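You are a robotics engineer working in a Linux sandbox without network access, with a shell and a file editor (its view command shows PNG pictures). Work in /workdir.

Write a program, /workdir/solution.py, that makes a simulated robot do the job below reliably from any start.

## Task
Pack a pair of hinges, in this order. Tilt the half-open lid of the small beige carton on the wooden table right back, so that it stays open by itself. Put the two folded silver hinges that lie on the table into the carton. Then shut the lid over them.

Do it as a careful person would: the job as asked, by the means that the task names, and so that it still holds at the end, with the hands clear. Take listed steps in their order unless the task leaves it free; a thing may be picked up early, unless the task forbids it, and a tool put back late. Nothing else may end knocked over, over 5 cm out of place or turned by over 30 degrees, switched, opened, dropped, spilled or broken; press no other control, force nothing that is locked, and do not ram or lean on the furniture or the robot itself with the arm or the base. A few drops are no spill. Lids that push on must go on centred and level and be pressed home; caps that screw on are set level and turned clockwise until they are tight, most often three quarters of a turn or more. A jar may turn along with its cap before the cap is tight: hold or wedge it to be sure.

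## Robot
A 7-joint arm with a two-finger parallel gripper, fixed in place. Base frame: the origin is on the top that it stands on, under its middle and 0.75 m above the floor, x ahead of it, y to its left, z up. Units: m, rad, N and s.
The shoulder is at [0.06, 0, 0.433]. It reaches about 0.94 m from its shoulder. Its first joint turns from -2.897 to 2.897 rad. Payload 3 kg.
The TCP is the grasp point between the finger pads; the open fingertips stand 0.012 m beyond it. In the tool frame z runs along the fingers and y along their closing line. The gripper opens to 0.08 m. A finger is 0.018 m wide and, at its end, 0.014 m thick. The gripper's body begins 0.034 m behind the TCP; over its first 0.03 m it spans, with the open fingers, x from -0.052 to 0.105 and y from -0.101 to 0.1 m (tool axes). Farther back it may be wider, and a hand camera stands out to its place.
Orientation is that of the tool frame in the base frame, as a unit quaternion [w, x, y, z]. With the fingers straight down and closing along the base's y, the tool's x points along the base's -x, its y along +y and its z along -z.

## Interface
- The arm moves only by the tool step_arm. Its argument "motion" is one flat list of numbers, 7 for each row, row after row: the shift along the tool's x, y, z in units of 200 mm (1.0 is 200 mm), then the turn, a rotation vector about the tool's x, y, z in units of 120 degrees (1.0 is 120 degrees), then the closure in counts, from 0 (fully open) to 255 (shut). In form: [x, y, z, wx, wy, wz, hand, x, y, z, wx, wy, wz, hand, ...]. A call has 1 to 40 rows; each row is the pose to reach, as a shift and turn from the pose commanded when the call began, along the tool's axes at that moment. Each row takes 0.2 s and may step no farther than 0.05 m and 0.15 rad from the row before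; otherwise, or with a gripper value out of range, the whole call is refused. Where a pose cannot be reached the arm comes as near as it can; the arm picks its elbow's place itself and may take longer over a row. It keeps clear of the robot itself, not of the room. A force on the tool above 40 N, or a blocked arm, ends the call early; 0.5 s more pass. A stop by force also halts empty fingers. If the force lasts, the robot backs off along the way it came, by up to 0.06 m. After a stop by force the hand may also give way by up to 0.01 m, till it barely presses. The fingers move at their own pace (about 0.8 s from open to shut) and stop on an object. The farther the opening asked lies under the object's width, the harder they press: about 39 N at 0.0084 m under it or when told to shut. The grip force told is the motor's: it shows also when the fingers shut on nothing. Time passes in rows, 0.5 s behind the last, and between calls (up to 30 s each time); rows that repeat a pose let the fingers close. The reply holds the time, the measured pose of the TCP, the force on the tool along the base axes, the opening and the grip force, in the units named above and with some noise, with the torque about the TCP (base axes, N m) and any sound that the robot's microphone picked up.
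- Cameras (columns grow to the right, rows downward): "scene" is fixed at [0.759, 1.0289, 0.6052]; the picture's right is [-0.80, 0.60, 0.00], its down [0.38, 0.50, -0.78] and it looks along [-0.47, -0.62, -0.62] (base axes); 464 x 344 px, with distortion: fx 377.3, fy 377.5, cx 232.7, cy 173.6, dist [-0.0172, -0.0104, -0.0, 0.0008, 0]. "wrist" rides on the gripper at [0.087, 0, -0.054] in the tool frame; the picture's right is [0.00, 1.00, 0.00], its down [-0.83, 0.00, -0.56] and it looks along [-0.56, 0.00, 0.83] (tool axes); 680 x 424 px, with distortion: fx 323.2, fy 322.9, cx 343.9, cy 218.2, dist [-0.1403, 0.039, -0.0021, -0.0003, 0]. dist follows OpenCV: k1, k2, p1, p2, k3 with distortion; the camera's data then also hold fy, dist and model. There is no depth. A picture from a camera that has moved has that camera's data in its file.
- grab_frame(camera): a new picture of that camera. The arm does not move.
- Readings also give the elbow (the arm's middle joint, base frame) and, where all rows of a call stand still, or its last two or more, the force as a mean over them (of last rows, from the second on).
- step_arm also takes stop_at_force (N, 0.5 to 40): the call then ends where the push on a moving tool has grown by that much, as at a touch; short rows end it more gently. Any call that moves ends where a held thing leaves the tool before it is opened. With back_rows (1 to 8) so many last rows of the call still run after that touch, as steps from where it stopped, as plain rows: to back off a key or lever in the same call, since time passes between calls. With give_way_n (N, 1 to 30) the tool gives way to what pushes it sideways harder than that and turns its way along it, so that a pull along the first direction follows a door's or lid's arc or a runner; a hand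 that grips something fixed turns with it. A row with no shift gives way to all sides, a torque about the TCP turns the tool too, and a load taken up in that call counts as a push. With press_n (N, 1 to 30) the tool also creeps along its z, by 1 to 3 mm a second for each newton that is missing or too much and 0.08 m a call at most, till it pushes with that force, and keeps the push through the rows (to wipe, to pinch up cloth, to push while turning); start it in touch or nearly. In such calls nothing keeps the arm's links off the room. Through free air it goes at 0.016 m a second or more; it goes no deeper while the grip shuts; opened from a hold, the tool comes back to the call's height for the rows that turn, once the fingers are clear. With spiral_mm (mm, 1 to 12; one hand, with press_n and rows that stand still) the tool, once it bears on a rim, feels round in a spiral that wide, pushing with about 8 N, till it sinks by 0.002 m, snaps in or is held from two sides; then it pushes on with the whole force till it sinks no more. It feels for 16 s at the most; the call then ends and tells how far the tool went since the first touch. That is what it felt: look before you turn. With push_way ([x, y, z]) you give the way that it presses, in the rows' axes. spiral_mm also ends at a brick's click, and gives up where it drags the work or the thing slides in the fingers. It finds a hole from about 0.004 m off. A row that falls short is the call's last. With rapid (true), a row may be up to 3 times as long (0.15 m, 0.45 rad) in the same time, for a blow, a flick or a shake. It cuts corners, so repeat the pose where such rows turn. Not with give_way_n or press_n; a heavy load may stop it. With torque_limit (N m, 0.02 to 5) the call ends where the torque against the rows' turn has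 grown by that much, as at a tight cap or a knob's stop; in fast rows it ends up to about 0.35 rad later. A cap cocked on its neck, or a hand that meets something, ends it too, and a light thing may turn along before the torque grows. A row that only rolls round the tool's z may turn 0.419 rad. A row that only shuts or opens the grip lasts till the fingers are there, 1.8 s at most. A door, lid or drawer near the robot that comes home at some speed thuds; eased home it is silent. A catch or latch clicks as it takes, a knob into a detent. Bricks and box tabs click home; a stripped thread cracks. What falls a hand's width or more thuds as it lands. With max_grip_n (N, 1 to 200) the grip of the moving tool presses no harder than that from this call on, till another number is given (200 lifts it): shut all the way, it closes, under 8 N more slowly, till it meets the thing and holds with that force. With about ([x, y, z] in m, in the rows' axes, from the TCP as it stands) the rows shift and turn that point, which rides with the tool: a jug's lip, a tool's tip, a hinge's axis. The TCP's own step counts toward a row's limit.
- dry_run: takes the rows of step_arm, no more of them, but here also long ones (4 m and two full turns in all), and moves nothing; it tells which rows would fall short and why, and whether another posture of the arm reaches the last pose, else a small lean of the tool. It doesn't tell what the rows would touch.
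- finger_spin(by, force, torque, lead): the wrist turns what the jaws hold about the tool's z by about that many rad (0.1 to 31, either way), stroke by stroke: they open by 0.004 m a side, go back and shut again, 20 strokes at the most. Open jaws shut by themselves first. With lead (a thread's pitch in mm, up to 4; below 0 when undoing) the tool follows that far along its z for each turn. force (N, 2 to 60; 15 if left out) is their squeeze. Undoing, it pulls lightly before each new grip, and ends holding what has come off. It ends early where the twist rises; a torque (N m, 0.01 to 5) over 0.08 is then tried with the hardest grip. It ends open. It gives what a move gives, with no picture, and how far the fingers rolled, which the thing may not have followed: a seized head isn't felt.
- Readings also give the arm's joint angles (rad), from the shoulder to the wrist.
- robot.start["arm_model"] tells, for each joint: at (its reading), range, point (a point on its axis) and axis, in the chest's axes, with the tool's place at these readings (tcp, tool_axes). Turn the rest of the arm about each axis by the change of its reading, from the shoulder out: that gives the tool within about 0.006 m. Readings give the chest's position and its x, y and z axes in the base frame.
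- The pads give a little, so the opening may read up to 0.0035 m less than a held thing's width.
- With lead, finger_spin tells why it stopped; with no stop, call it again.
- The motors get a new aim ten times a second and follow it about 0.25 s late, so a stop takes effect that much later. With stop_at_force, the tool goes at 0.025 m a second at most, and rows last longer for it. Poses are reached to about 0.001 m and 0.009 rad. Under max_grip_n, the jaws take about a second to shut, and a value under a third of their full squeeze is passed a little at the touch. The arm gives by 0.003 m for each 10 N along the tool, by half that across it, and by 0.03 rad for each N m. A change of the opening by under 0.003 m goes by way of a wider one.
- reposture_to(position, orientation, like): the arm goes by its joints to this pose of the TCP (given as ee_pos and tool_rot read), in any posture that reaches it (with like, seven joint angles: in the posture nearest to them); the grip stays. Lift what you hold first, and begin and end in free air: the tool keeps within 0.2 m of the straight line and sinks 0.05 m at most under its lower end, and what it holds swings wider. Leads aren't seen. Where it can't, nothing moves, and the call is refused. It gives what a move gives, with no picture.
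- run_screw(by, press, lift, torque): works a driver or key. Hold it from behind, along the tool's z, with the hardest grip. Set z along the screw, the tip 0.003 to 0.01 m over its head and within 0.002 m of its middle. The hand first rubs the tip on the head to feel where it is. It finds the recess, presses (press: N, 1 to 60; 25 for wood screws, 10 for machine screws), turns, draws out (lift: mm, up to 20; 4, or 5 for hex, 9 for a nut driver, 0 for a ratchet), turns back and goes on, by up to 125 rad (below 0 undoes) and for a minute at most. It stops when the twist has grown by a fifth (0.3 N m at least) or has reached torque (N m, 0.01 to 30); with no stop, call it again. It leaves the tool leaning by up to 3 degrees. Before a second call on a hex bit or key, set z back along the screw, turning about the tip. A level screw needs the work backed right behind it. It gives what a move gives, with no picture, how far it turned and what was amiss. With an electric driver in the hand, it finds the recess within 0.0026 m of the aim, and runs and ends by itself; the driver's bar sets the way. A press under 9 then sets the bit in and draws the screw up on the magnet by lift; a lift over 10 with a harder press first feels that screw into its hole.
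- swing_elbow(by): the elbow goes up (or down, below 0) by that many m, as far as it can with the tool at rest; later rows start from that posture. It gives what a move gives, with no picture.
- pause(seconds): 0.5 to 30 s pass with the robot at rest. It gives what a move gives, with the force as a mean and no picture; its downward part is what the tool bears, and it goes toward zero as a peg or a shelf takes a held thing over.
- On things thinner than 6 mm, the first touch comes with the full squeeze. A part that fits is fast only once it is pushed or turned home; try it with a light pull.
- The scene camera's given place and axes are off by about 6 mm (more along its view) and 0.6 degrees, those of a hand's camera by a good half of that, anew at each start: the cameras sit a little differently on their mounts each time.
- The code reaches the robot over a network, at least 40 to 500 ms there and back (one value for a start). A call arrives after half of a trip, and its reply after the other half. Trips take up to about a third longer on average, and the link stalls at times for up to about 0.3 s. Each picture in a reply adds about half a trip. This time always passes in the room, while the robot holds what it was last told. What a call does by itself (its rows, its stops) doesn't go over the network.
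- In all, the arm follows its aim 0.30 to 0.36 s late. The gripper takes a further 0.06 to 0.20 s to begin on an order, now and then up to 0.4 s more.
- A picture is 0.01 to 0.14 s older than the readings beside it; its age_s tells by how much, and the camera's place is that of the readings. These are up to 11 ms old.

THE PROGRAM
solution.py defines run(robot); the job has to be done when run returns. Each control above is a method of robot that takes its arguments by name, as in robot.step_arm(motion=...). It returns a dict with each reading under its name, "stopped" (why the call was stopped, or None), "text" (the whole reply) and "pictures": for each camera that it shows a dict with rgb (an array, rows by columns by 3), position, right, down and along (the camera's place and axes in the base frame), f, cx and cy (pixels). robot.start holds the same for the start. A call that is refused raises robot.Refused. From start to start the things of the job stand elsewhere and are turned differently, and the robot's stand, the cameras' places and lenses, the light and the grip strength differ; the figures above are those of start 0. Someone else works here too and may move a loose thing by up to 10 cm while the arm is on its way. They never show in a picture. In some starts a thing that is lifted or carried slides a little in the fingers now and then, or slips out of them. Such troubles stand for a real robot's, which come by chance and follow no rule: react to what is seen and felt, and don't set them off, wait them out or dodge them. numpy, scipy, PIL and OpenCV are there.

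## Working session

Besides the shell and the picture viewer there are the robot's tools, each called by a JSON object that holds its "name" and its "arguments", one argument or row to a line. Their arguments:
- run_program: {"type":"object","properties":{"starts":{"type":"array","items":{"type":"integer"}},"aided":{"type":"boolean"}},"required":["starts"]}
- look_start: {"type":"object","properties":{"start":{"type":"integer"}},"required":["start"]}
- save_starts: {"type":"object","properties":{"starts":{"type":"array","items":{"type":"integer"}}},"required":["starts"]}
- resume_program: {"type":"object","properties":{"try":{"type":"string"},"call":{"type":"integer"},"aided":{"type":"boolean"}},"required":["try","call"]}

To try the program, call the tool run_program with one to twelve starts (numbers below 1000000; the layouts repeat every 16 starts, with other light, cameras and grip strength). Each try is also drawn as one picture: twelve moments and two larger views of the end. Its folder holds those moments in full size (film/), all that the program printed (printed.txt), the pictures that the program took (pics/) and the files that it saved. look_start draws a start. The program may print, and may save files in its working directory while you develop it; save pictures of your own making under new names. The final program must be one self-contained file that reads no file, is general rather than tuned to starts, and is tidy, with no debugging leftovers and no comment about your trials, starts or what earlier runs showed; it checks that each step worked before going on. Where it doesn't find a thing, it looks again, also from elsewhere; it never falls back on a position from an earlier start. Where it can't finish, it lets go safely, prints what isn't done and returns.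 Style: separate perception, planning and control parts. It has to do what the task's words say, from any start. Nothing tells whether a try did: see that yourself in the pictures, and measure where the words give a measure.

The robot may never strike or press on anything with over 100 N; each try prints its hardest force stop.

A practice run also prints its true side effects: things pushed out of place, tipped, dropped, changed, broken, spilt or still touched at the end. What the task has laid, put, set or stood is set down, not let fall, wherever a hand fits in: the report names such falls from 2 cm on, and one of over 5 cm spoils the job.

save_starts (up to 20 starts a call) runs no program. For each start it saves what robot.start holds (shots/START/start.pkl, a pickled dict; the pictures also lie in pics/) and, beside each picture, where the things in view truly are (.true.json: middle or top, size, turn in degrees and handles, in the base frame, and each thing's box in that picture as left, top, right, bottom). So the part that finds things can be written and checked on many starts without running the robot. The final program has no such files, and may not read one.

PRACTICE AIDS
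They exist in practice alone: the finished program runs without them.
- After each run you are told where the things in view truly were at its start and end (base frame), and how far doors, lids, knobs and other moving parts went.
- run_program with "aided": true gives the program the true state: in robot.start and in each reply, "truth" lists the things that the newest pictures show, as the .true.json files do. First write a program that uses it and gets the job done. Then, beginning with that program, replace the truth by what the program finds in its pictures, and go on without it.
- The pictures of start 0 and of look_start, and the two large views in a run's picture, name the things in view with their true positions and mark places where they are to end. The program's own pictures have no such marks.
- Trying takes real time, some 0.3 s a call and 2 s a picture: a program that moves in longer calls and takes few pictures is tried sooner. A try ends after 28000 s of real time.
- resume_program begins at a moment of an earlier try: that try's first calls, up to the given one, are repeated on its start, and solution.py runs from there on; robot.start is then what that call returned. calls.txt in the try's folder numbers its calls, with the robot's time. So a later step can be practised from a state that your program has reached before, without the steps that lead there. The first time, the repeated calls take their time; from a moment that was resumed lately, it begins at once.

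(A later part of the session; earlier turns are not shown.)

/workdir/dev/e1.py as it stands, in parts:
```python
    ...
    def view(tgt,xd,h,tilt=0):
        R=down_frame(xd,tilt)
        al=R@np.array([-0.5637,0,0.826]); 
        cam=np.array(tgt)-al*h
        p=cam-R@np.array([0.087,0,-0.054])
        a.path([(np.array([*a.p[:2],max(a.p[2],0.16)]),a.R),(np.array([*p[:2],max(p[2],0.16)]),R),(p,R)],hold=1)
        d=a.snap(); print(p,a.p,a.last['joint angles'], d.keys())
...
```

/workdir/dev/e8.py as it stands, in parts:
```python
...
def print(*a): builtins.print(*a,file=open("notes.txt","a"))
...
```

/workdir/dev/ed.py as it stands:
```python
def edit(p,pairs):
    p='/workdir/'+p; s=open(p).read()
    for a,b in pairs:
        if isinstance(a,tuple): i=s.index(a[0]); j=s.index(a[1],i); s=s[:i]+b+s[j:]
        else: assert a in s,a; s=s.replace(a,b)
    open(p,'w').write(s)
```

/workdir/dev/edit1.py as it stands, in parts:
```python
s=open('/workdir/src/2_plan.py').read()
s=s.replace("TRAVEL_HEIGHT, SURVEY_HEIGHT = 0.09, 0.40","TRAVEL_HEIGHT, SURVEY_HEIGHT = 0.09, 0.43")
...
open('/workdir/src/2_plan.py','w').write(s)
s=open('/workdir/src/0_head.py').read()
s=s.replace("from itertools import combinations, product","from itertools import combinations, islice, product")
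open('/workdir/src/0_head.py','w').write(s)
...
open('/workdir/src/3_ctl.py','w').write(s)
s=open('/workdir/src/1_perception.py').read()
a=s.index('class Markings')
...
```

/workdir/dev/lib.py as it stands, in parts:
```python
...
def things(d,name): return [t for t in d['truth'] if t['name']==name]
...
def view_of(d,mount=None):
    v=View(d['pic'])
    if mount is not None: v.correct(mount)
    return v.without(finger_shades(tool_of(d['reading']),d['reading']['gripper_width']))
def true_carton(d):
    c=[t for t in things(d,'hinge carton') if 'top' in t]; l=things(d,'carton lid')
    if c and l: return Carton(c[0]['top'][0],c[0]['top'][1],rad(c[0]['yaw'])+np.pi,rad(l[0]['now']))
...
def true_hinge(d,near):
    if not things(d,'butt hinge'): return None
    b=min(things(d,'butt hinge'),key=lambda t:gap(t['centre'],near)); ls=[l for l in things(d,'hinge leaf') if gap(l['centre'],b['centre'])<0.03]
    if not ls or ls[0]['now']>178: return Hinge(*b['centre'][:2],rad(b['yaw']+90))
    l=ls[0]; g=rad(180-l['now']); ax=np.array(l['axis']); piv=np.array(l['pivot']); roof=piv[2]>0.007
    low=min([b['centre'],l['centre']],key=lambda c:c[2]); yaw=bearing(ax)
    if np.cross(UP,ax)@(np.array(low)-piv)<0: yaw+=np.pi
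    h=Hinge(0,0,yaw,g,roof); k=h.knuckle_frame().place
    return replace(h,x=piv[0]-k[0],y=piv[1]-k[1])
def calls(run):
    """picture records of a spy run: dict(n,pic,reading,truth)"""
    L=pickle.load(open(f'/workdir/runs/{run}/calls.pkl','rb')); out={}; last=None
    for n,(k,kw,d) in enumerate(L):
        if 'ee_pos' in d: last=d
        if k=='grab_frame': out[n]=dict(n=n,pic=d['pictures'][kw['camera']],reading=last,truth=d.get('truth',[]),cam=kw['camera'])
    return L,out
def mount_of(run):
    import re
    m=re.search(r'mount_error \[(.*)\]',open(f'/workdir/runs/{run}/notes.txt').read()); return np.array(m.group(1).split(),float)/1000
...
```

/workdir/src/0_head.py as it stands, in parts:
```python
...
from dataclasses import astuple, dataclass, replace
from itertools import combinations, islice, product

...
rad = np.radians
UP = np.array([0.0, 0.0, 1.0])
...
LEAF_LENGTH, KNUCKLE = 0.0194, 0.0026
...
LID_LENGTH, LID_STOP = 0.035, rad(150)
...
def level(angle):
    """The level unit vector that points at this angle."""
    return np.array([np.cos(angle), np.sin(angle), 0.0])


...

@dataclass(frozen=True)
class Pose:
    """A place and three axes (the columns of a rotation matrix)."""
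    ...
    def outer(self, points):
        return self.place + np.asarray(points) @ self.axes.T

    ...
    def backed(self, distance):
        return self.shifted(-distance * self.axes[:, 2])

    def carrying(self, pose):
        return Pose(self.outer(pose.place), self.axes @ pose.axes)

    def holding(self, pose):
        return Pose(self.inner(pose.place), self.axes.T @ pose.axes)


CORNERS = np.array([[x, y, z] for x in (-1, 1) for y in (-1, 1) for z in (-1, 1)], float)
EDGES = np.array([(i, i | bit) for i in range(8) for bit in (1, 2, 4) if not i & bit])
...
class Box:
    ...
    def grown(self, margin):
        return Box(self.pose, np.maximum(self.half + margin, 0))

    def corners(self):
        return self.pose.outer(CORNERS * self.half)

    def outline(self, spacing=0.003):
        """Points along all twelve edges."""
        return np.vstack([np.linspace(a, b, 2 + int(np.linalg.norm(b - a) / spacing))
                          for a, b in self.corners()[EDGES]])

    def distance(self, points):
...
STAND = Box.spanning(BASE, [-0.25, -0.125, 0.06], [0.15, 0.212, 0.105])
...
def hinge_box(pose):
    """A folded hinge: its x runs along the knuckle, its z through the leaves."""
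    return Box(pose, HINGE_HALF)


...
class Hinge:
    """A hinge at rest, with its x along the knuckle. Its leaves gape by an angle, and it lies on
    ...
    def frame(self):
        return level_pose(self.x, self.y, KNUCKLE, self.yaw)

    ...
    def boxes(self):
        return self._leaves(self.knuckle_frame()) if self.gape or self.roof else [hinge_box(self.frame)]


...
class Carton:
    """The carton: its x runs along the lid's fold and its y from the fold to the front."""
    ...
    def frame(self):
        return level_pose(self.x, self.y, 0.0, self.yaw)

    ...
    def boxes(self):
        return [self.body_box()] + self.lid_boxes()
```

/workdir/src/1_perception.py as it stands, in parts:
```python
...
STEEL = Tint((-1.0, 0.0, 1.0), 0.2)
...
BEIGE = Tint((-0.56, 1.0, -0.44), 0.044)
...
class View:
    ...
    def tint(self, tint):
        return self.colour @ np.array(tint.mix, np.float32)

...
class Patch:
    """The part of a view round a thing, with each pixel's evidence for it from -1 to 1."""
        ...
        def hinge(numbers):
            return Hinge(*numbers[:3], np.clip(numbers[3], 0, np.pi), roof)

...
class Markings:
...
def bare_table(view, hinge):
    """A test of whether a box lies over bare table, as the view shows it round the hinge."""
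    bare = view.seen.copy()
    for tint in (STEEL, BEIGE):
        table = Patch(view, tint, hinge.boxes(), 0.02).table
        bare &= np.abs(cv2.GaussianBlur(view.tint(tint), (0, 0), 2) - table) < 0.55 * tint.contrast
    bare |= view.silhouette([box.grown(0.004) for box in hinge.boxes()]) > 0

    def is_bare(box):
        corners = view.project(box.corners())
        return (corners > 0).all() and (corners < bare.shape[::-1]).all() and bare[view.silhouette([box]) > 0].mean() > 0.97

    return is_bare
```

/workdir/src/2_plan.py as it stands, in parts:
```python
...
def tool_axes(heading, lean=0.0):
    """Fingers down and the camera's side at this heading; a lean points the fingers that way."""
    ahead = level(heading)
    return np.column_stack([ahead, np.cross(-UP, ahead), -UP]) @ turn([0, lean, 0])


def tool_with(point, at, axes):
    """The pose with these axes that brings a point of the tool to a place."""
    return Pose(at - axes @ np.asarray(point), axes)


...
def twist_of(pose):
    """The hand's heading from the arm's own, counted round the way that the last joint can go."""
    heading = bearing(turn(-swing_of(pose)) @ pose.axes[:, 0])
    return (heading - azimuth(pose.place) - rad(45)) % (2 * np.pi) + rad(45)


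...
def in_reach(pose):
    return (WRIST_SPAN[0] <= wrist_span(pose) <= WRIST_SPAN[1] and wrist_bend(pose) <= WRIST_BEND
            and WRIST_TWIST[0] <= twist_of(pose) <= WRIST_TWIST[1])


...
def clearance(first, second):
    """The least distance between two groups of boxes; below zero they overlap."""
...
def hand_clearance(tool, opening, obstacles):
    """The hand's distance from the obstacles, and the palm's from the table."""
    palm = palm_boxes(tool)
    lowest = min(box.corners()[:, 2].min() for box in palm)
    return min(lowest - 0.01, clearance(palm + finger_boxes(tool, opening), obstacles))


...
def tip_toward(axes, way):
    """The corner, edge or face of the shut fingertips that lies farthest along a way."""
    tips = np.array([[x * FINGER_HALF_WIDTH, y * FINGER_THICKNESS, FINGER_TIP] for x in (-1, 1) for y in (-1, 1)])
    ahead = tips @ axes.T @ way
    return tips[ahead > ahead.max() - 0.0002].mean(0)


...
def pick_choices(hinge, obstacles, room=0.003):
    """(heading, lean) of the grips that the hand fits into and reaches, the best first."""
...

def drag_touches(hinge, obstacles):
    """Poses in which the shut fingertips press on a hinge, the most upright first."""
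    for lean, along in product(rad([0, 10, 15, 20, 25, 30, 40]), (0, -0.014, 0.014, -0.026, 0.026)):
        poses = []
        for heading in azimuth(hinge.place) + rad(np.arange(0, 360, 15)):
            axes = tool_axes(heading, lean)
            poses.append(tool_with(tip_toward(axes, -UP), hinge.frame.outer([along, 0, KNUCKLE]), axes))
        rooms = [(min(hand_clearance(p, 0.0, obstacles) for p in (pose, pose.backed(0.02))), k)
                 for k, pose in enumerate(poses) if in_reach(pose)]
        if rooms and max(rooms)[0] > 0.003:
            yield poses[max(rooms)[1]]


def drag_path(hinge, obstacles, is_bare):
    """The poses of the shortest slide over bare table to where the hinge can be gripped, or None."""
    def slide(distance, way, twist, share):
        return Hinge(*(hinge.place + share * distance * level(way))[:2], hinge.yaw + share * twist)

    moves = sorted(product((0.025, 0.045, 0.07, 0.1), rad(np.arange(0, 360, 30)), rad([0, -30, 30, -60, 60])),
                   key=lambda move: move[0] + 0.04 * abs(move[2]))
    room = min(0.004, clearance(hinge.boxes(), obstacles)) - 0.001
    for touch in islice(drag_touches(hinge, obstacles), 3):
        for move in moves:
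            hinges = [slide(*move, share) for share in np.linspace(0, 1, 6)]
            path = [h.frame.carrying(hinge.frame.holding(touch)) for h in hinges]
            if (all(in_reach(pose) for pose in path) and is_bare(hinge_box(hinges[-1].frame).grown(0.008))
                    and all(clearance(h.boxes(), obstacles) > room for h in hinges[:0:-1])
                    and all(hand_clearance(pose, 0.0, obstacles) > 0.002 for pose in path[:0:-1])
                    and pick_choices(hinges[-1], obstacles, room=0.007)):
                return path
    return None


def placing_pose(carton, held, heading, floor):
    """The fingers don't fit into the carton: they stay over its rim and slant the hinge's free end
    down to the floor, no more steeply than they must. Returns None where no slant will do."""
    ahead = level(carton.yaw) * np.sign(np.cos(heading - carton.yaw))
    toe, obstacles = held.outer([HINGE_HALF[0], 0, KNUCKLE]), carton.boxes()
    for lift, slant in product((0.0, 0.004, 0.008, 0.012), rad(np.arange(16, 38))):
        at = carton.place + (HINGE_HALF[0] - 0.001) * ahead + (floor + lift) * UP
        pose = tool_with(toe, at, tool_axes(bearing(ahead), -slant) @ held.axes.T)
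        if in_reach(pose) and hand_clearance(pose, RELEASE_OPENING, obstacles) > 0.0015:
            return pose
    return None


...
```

View /workdir/dev/m.png

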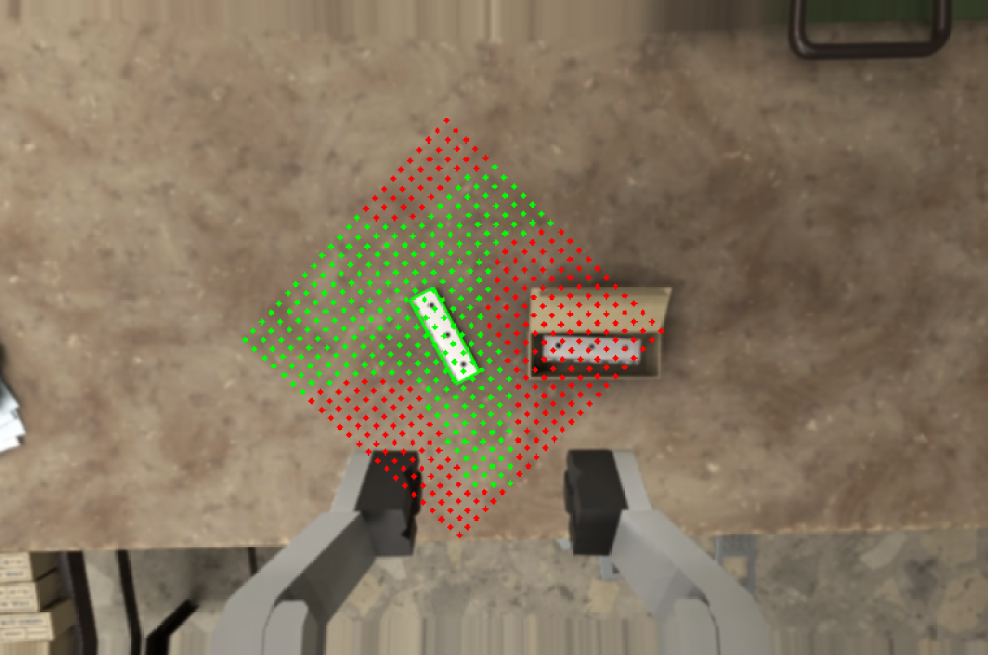

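```bash
cd /workdir; cat > /tmp/a.py <<'E'
exec(open('/workdir/dev/lib.py').read())
run='021_start9'; L,P=calls(run)
d=P[59]; v=view_of(d,mount_of(run)); c=Carton(.5609,.4993,rad(43.9),LID_STOP); h=Hinge(.6499,.5687,2.8255)
ob=c.boxes()+[STAND]; bare=bare_table(v,h)
def slide(distance, way, twist, share):
    return Hinge(*(h.place + share * distance * level(way))[:2], h.yaw + share * twist)
moves = sorted(product((0.025, 0.045, 0.07, 0.1), rad(np.arange(0, 360, 30)), rad([0, -30, 30, -60, 60])),key=lambda move: move[0] + 0.04 * abs(move[2]))
for touch in islice(drag_touches(h, ob), 6):
    cnt=np.zeros(5,int); ok=[]
    for move in moves:
        hs = [slide(*move, share) for share in np.linspace(0, 1, 6)]
        path = [x.frame.carrying(h.frame.holding(touch)) for x in hs]
        if not all(in_reach(p) for p in path): continue
        cnt[0]+=1
        if not all(clearance(x.boxes(), ob) > 0.003 for x in hs[1:]): continue
        cnt[1]+=1
        if not all(hand_clearance(p, 0.0, ob) > 0.002 for p in path[1:]): continue
        cnt[2]+=1
        if not pick_choices(hs[-1], ob, room=0.007): continue
        cnt[3]+=1
        b=bare(hinge_box(hs[-1].frame).grown(0.008)); cnt[4]+=b; ok.append((move[0],round(np.degrees(move[1])),round(np.degrees(move[2])),b))
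    print(np.round(touch.axes[:,2],2),cnt,ok[:8])
for t in (STEEL,BEIGE):
    a=cv2.GaussianBlur(v.tint(t),(0,0),2)-Patch(v,t,h.boxes(),0.02).table
    print(np.percentile(a[60:200,100:700],[1,10,50,90,99])*100,np.percentile(a[430:480,290:420],[1,10,50,90,99])*100)
E
python /tmp/a.py | sed 's/np.True_/T/g;s/np.False_/F/g'
```

```text
[ 0.18  0.29 -0.94] [62 42  4  1  1] [(0.1, 150, 0, T)]
[ 0.18  0.29 -0.94] [61 41  8  1  1] [(0.1, 150, 0, T)]
[ 0.3   0.29 -0.91] [69 49  0  0  0] []
[ 0.26  0.43 -0.87] [76 56  1  0  0] []
[-9.55 -5.58 -2.2   0.71  2.63] [ 7.43  9.56 11.46 13.76 14.98]
[-0.37  0.12  0.73  2.09  2.7 ] [2.06 2.37 2.77 3.34 3.87]
```

```bash
cd /workdir; cat > /tmp/e.py <<'E'
exec(open('dev/ed.py').read())
edit('src/2_plan.py',[
(("def drag_touches(","def placing_pose"),'''def drag_touches(hinge, obstacles):
    """Poses in which the shut fingertips press on a hinge, the most upright first."""
    touches = []
    for lean, along, heading in product(rad([0, 10, 20, 25, 30, 40]), (0, -0.018, 0.018), rad(np.arange(0, 360, 15))):
        axes = tool_axes(heading, lean)
        pose = tool_with(tip_toward(axes, -UP), hinge.frame.outer([along, 0, KNUCKLE]), axes)
        if len(touches) < 60 and in_reach(pose):
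            room = min(hand_clearance(p, 0.0, obstacles) for p in (pose, pose.backed(0.02)))
            touches += [(lean + 10 * abs(along) - 30 * min(room, 0.008), pose)] if room > 0.003 else []
    return [pose for _, pose in sorted(touches, key=lambda touch: touch[0])]


def drag_path(hinge, obstacles, is_bare, room):
    """The poses of the shortest slide over bare table to where the hinge has room and can be gripped, or None."""
    def slide(distance, way, twist, share):
        return Hinge(*(hinge.place + share * distance * level(way))[:2], hinge.yaw + share * twist)

    moves = sorted(product((0.025, 0.045, 0.07, 0.1, 0.13), rad(np.arange(0, 360, 20)), rad([0, -30, 30, -60, 60])),
                   key=lambda move: move[0] + 0.04 * abs(move[2]))
    touches = drag_touches(hinge, obstacles)
    least = min(0.004, clearance(Hinge(hinge.x, hinge.y, hinge.yaw).boxes(), obstacles)) - 0.001
    for move in moves:
        hinges = [slide(*move, share) for share in np.linspace(0, 1, 6)]
        if (clearance(hinges[-1].boxes(), obstacles) > room and is_bare(hinge_box(hinges[-1].frame).grown(0.008))
                and all(clearance(h.boxes(), obstacles) > least for h in hinges[1:-1])
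                and pick_choices(hinges[-1], obstacles, room=0.007)):
            for touch in touches:
                path = [h.frame.carrying(hinge.frame.holding(touch)) for h in hinges]
                if all(map(in_reach, path)) and all(hand_clearance(pose, 0.0, obstacles) > 0.002 for pose in path[1:]):
                    return path
    return None


'''),
])
edit('src/1_perception.py',[
("""    for tint in (STEEL, BEIGE):
        table = Patch(view, tint, hinge.boxes(), 0.02).table
        bare &= np.abs(cv2.GaussianBlur(view.tint(tint), (0, 0), 2) - table) < 0.55 * tint.contrast
""","""    for tint, most in ((STEEL, 0.4), (BEIGE, 0.85)):
        excess = cv2.GaussianBlur(view.tint(tint), (0, 0), 2) - Patch(view, tint, hinge.boxes(), 0.02).table
        bare &= (-0.9 < excess / tint.contrast) & (excess / tint.contrast < most)
"""),
])
edit('src/0_head.py',[("combinations, islice, product","combinations, product")])
E
python /tmp/e.py; cat > /tmp/a.py <<'E'
exec(open('/workdir/dev/lib.py').read())
run='021_start9'; L,P=calls(run)
d=P[59]; v=view_of(d,mount_of(run)); rng=np.random.default_rng(0)
for k in range(6):
    e=rng.normal(size=6)*(k>0)
    c=Carton(.5609+e[0]*.004,.4993+e[1]*.004,rad(43.9+2*e[2]),LID_STOP); h=Hinge(.6499+e[3]*.002,.5687+e[4]*.002,2.8255+e[5]*.02)
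    ob=c.boxes()+[STAND]; bare=bare_table(v,h); t=time.time()
    p=drag_path(h,ob,bare,0.005)
    print(len(drag_touches(h,ob)),p and (np.round(p[-1].place-p[0].place,3),np.round(p[0].axes[:,2],2),np.degrees(twist_of(p[-1])-twist_of(p[0]))),'%.1f'%(time.time()-t))
for s in (5,6):
    run=f'018_start{s}'; L,P=calls(run)
    d=P[min(n for n in P if P[n]['cam']=='wrist')]; c=replace(true_carton(d),lid=LID_STOP)
    for t in things(d,'butt hinge'):
        h=Hinge(*t['centre'][:2],rad(t['yaw']+90)); ob=c.boxes()+[STAND]; t=time.time(); p=drag_path(h,ob,lambda b:True,0.005)
        print(s,len(drag_touches(h,ob)),p and (np.round(p[-1].place-p[0].place,3),np.round(p[0].axes[:,2],2),np.degrees(twist_of(p[-1])-twist_of(p[0]))),'%.1f'%(time.time()-t))
E
python /tmp/a.py
```

```text
2 (array([-0.09,  0.03,  0.  ]), array([ 0.17,  0.3 , -0.94]), np.float64(-6.692823087152678)) 13.4
0 None 14.6
11 (array([-0.04,  0.01,  0.  ]), array([ 0.17,  0.3 , -0.94]), np.float64(-2.888041434897941)) 2.3
0 None 15.1
3 None 19.3
4 (array([-0.04,  0.01,  0.  ]), array([ 0.17,  0.3 , -0.94]), np.float64(-2.9309048042845034)) 3.9
5 60 (array([0.03, 0.  , 0.  ]), array([ 0.,  0., -1.]), np.float64(1.656635010440973)) 2.9
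5 56 (array([0.03, 0.  , 0.  ]), array([-0.12,  0.12, -0.98]), np.float64(1.5579024852271948)) 25.2
6 23 (array([0.03, 0.  , 0.  ]), array([ 0.35,  0.35, -0.87]), np.float64(1.385557984935222)) 1.0
6 60 (array([-0.01,  0.02,  0.  ]), array([ 0.17,  0.04, -0.98]), np.float64(-3.578435262305613)) 17.7
```

```bash
cd /workdir; cat > /tmp/e.py <<'E'
exec(open('dev/ed.py').read())
edit('src/0_head.py',[
('''    def outline(self, spacing=0.003):
        """Points along all twelve edges."""
        return np.vstack([np.linspace(a, b, 2 + int(np.linalg.norm(b - a) / spacing))
                          for a, b in self.corners()[EDGES]])
''','''    def outline(self):
        return self.pose.outer(edge_points(tuple(self.half.round(5))))
'''),
('''@dataclass(frozen=True)
class Box:''','''@cache
def edge_points(half):
    """Points 3 mm apart along all twelve edges of a box."""
    return np.vstack([np.linspace(a, b, 2 + int(np.linalg.norm(b - a) / 0.003)) for a, b in (CORNERS * half)[EDGES]])


@dataclass(frozen=True)
class Box:'''),
("from itertools import","from functools import cache\nfrom itertools import"),
])
edit('src/2_plan.py',[
("""    for lean, along, heading in product(rad([0, 10, 20, 25, 30, 40]), (0, -0.018, 0.018), rad(np.arange(0, 360, 15))):
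        axes = tool_axes(heading, lean)
        pose = tool_with(tip_toward(axes, -UP), hinge.frame.outer([along, 0, KNUCKLE]), axes)
        if len(touches) < 60 and in_reach(pose):
""","""    for lean, along, heading in product(rad([0, 8, 12, 15, 18, 21, 25, 30]), (0, -0.014, 0.014, -0.026, 0.026),
                                        rad(np.arange(0, 360, 10))):
        axes = tool_axes(heading, lean)
        pose = tool_with(tip_toward(axes, -UP), hinge.frame.outer([along, 0, KNUCKLE]), axes)
        if len(touches) < 80 and in_reach(pose):
"""),
])
E
python /tmp/e.py; python /tmp/a.py
```

```text
13 (array([-0.04,  0.01,  0.  ]), array([ 0.15,  0.27, -0.95]), np.float64(-2.9216862170969495)) 2.6
1 (array([-0.06,  0.03, -0.  ]), array([ 0.2 ,  0.17, -0.97]), np.float64(25.411592382037217)) 5.3
30 (array([-0.04,  0.01,  0.  ]), array([ 0.18,  0.31, -0.93]), np.float64(-2.888804155510526)) 2.6
2 None 8.5
9 (array([-0.04,  0.01,  0.  ]), array([ 0.13,  0.22, -0.97]), np.float64(-2.9634298109985604)) 2.8
18 (array([-0.04,  0.01,  0.  ]), array([ 0.15,  0.27, -0.95]), np.float64(-2.9531421384661107)) 2.5
5 80 (array([0.03, 0.  , 0.  ]), array([ 0.,  0., -1.]), np.float64(1.656635010440973)) 2.1
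5 80 (array([0.03, 0.  , 0.  ]), array([-0.11,  0.09, -0.99]), np.float64(1.561246575027641)) 11.7
6 80 (array([0.03, 0.  , 0.  ]), array([ 0.27,  0.23, -0.93]), np.float64(1.4079358760302687)) 1.6
6 80 (array([-0.01,  0.02,  0.  ]), array([ 0.,  0., -1.]), np.float64(-3.6010850222768416)) 6.5
```

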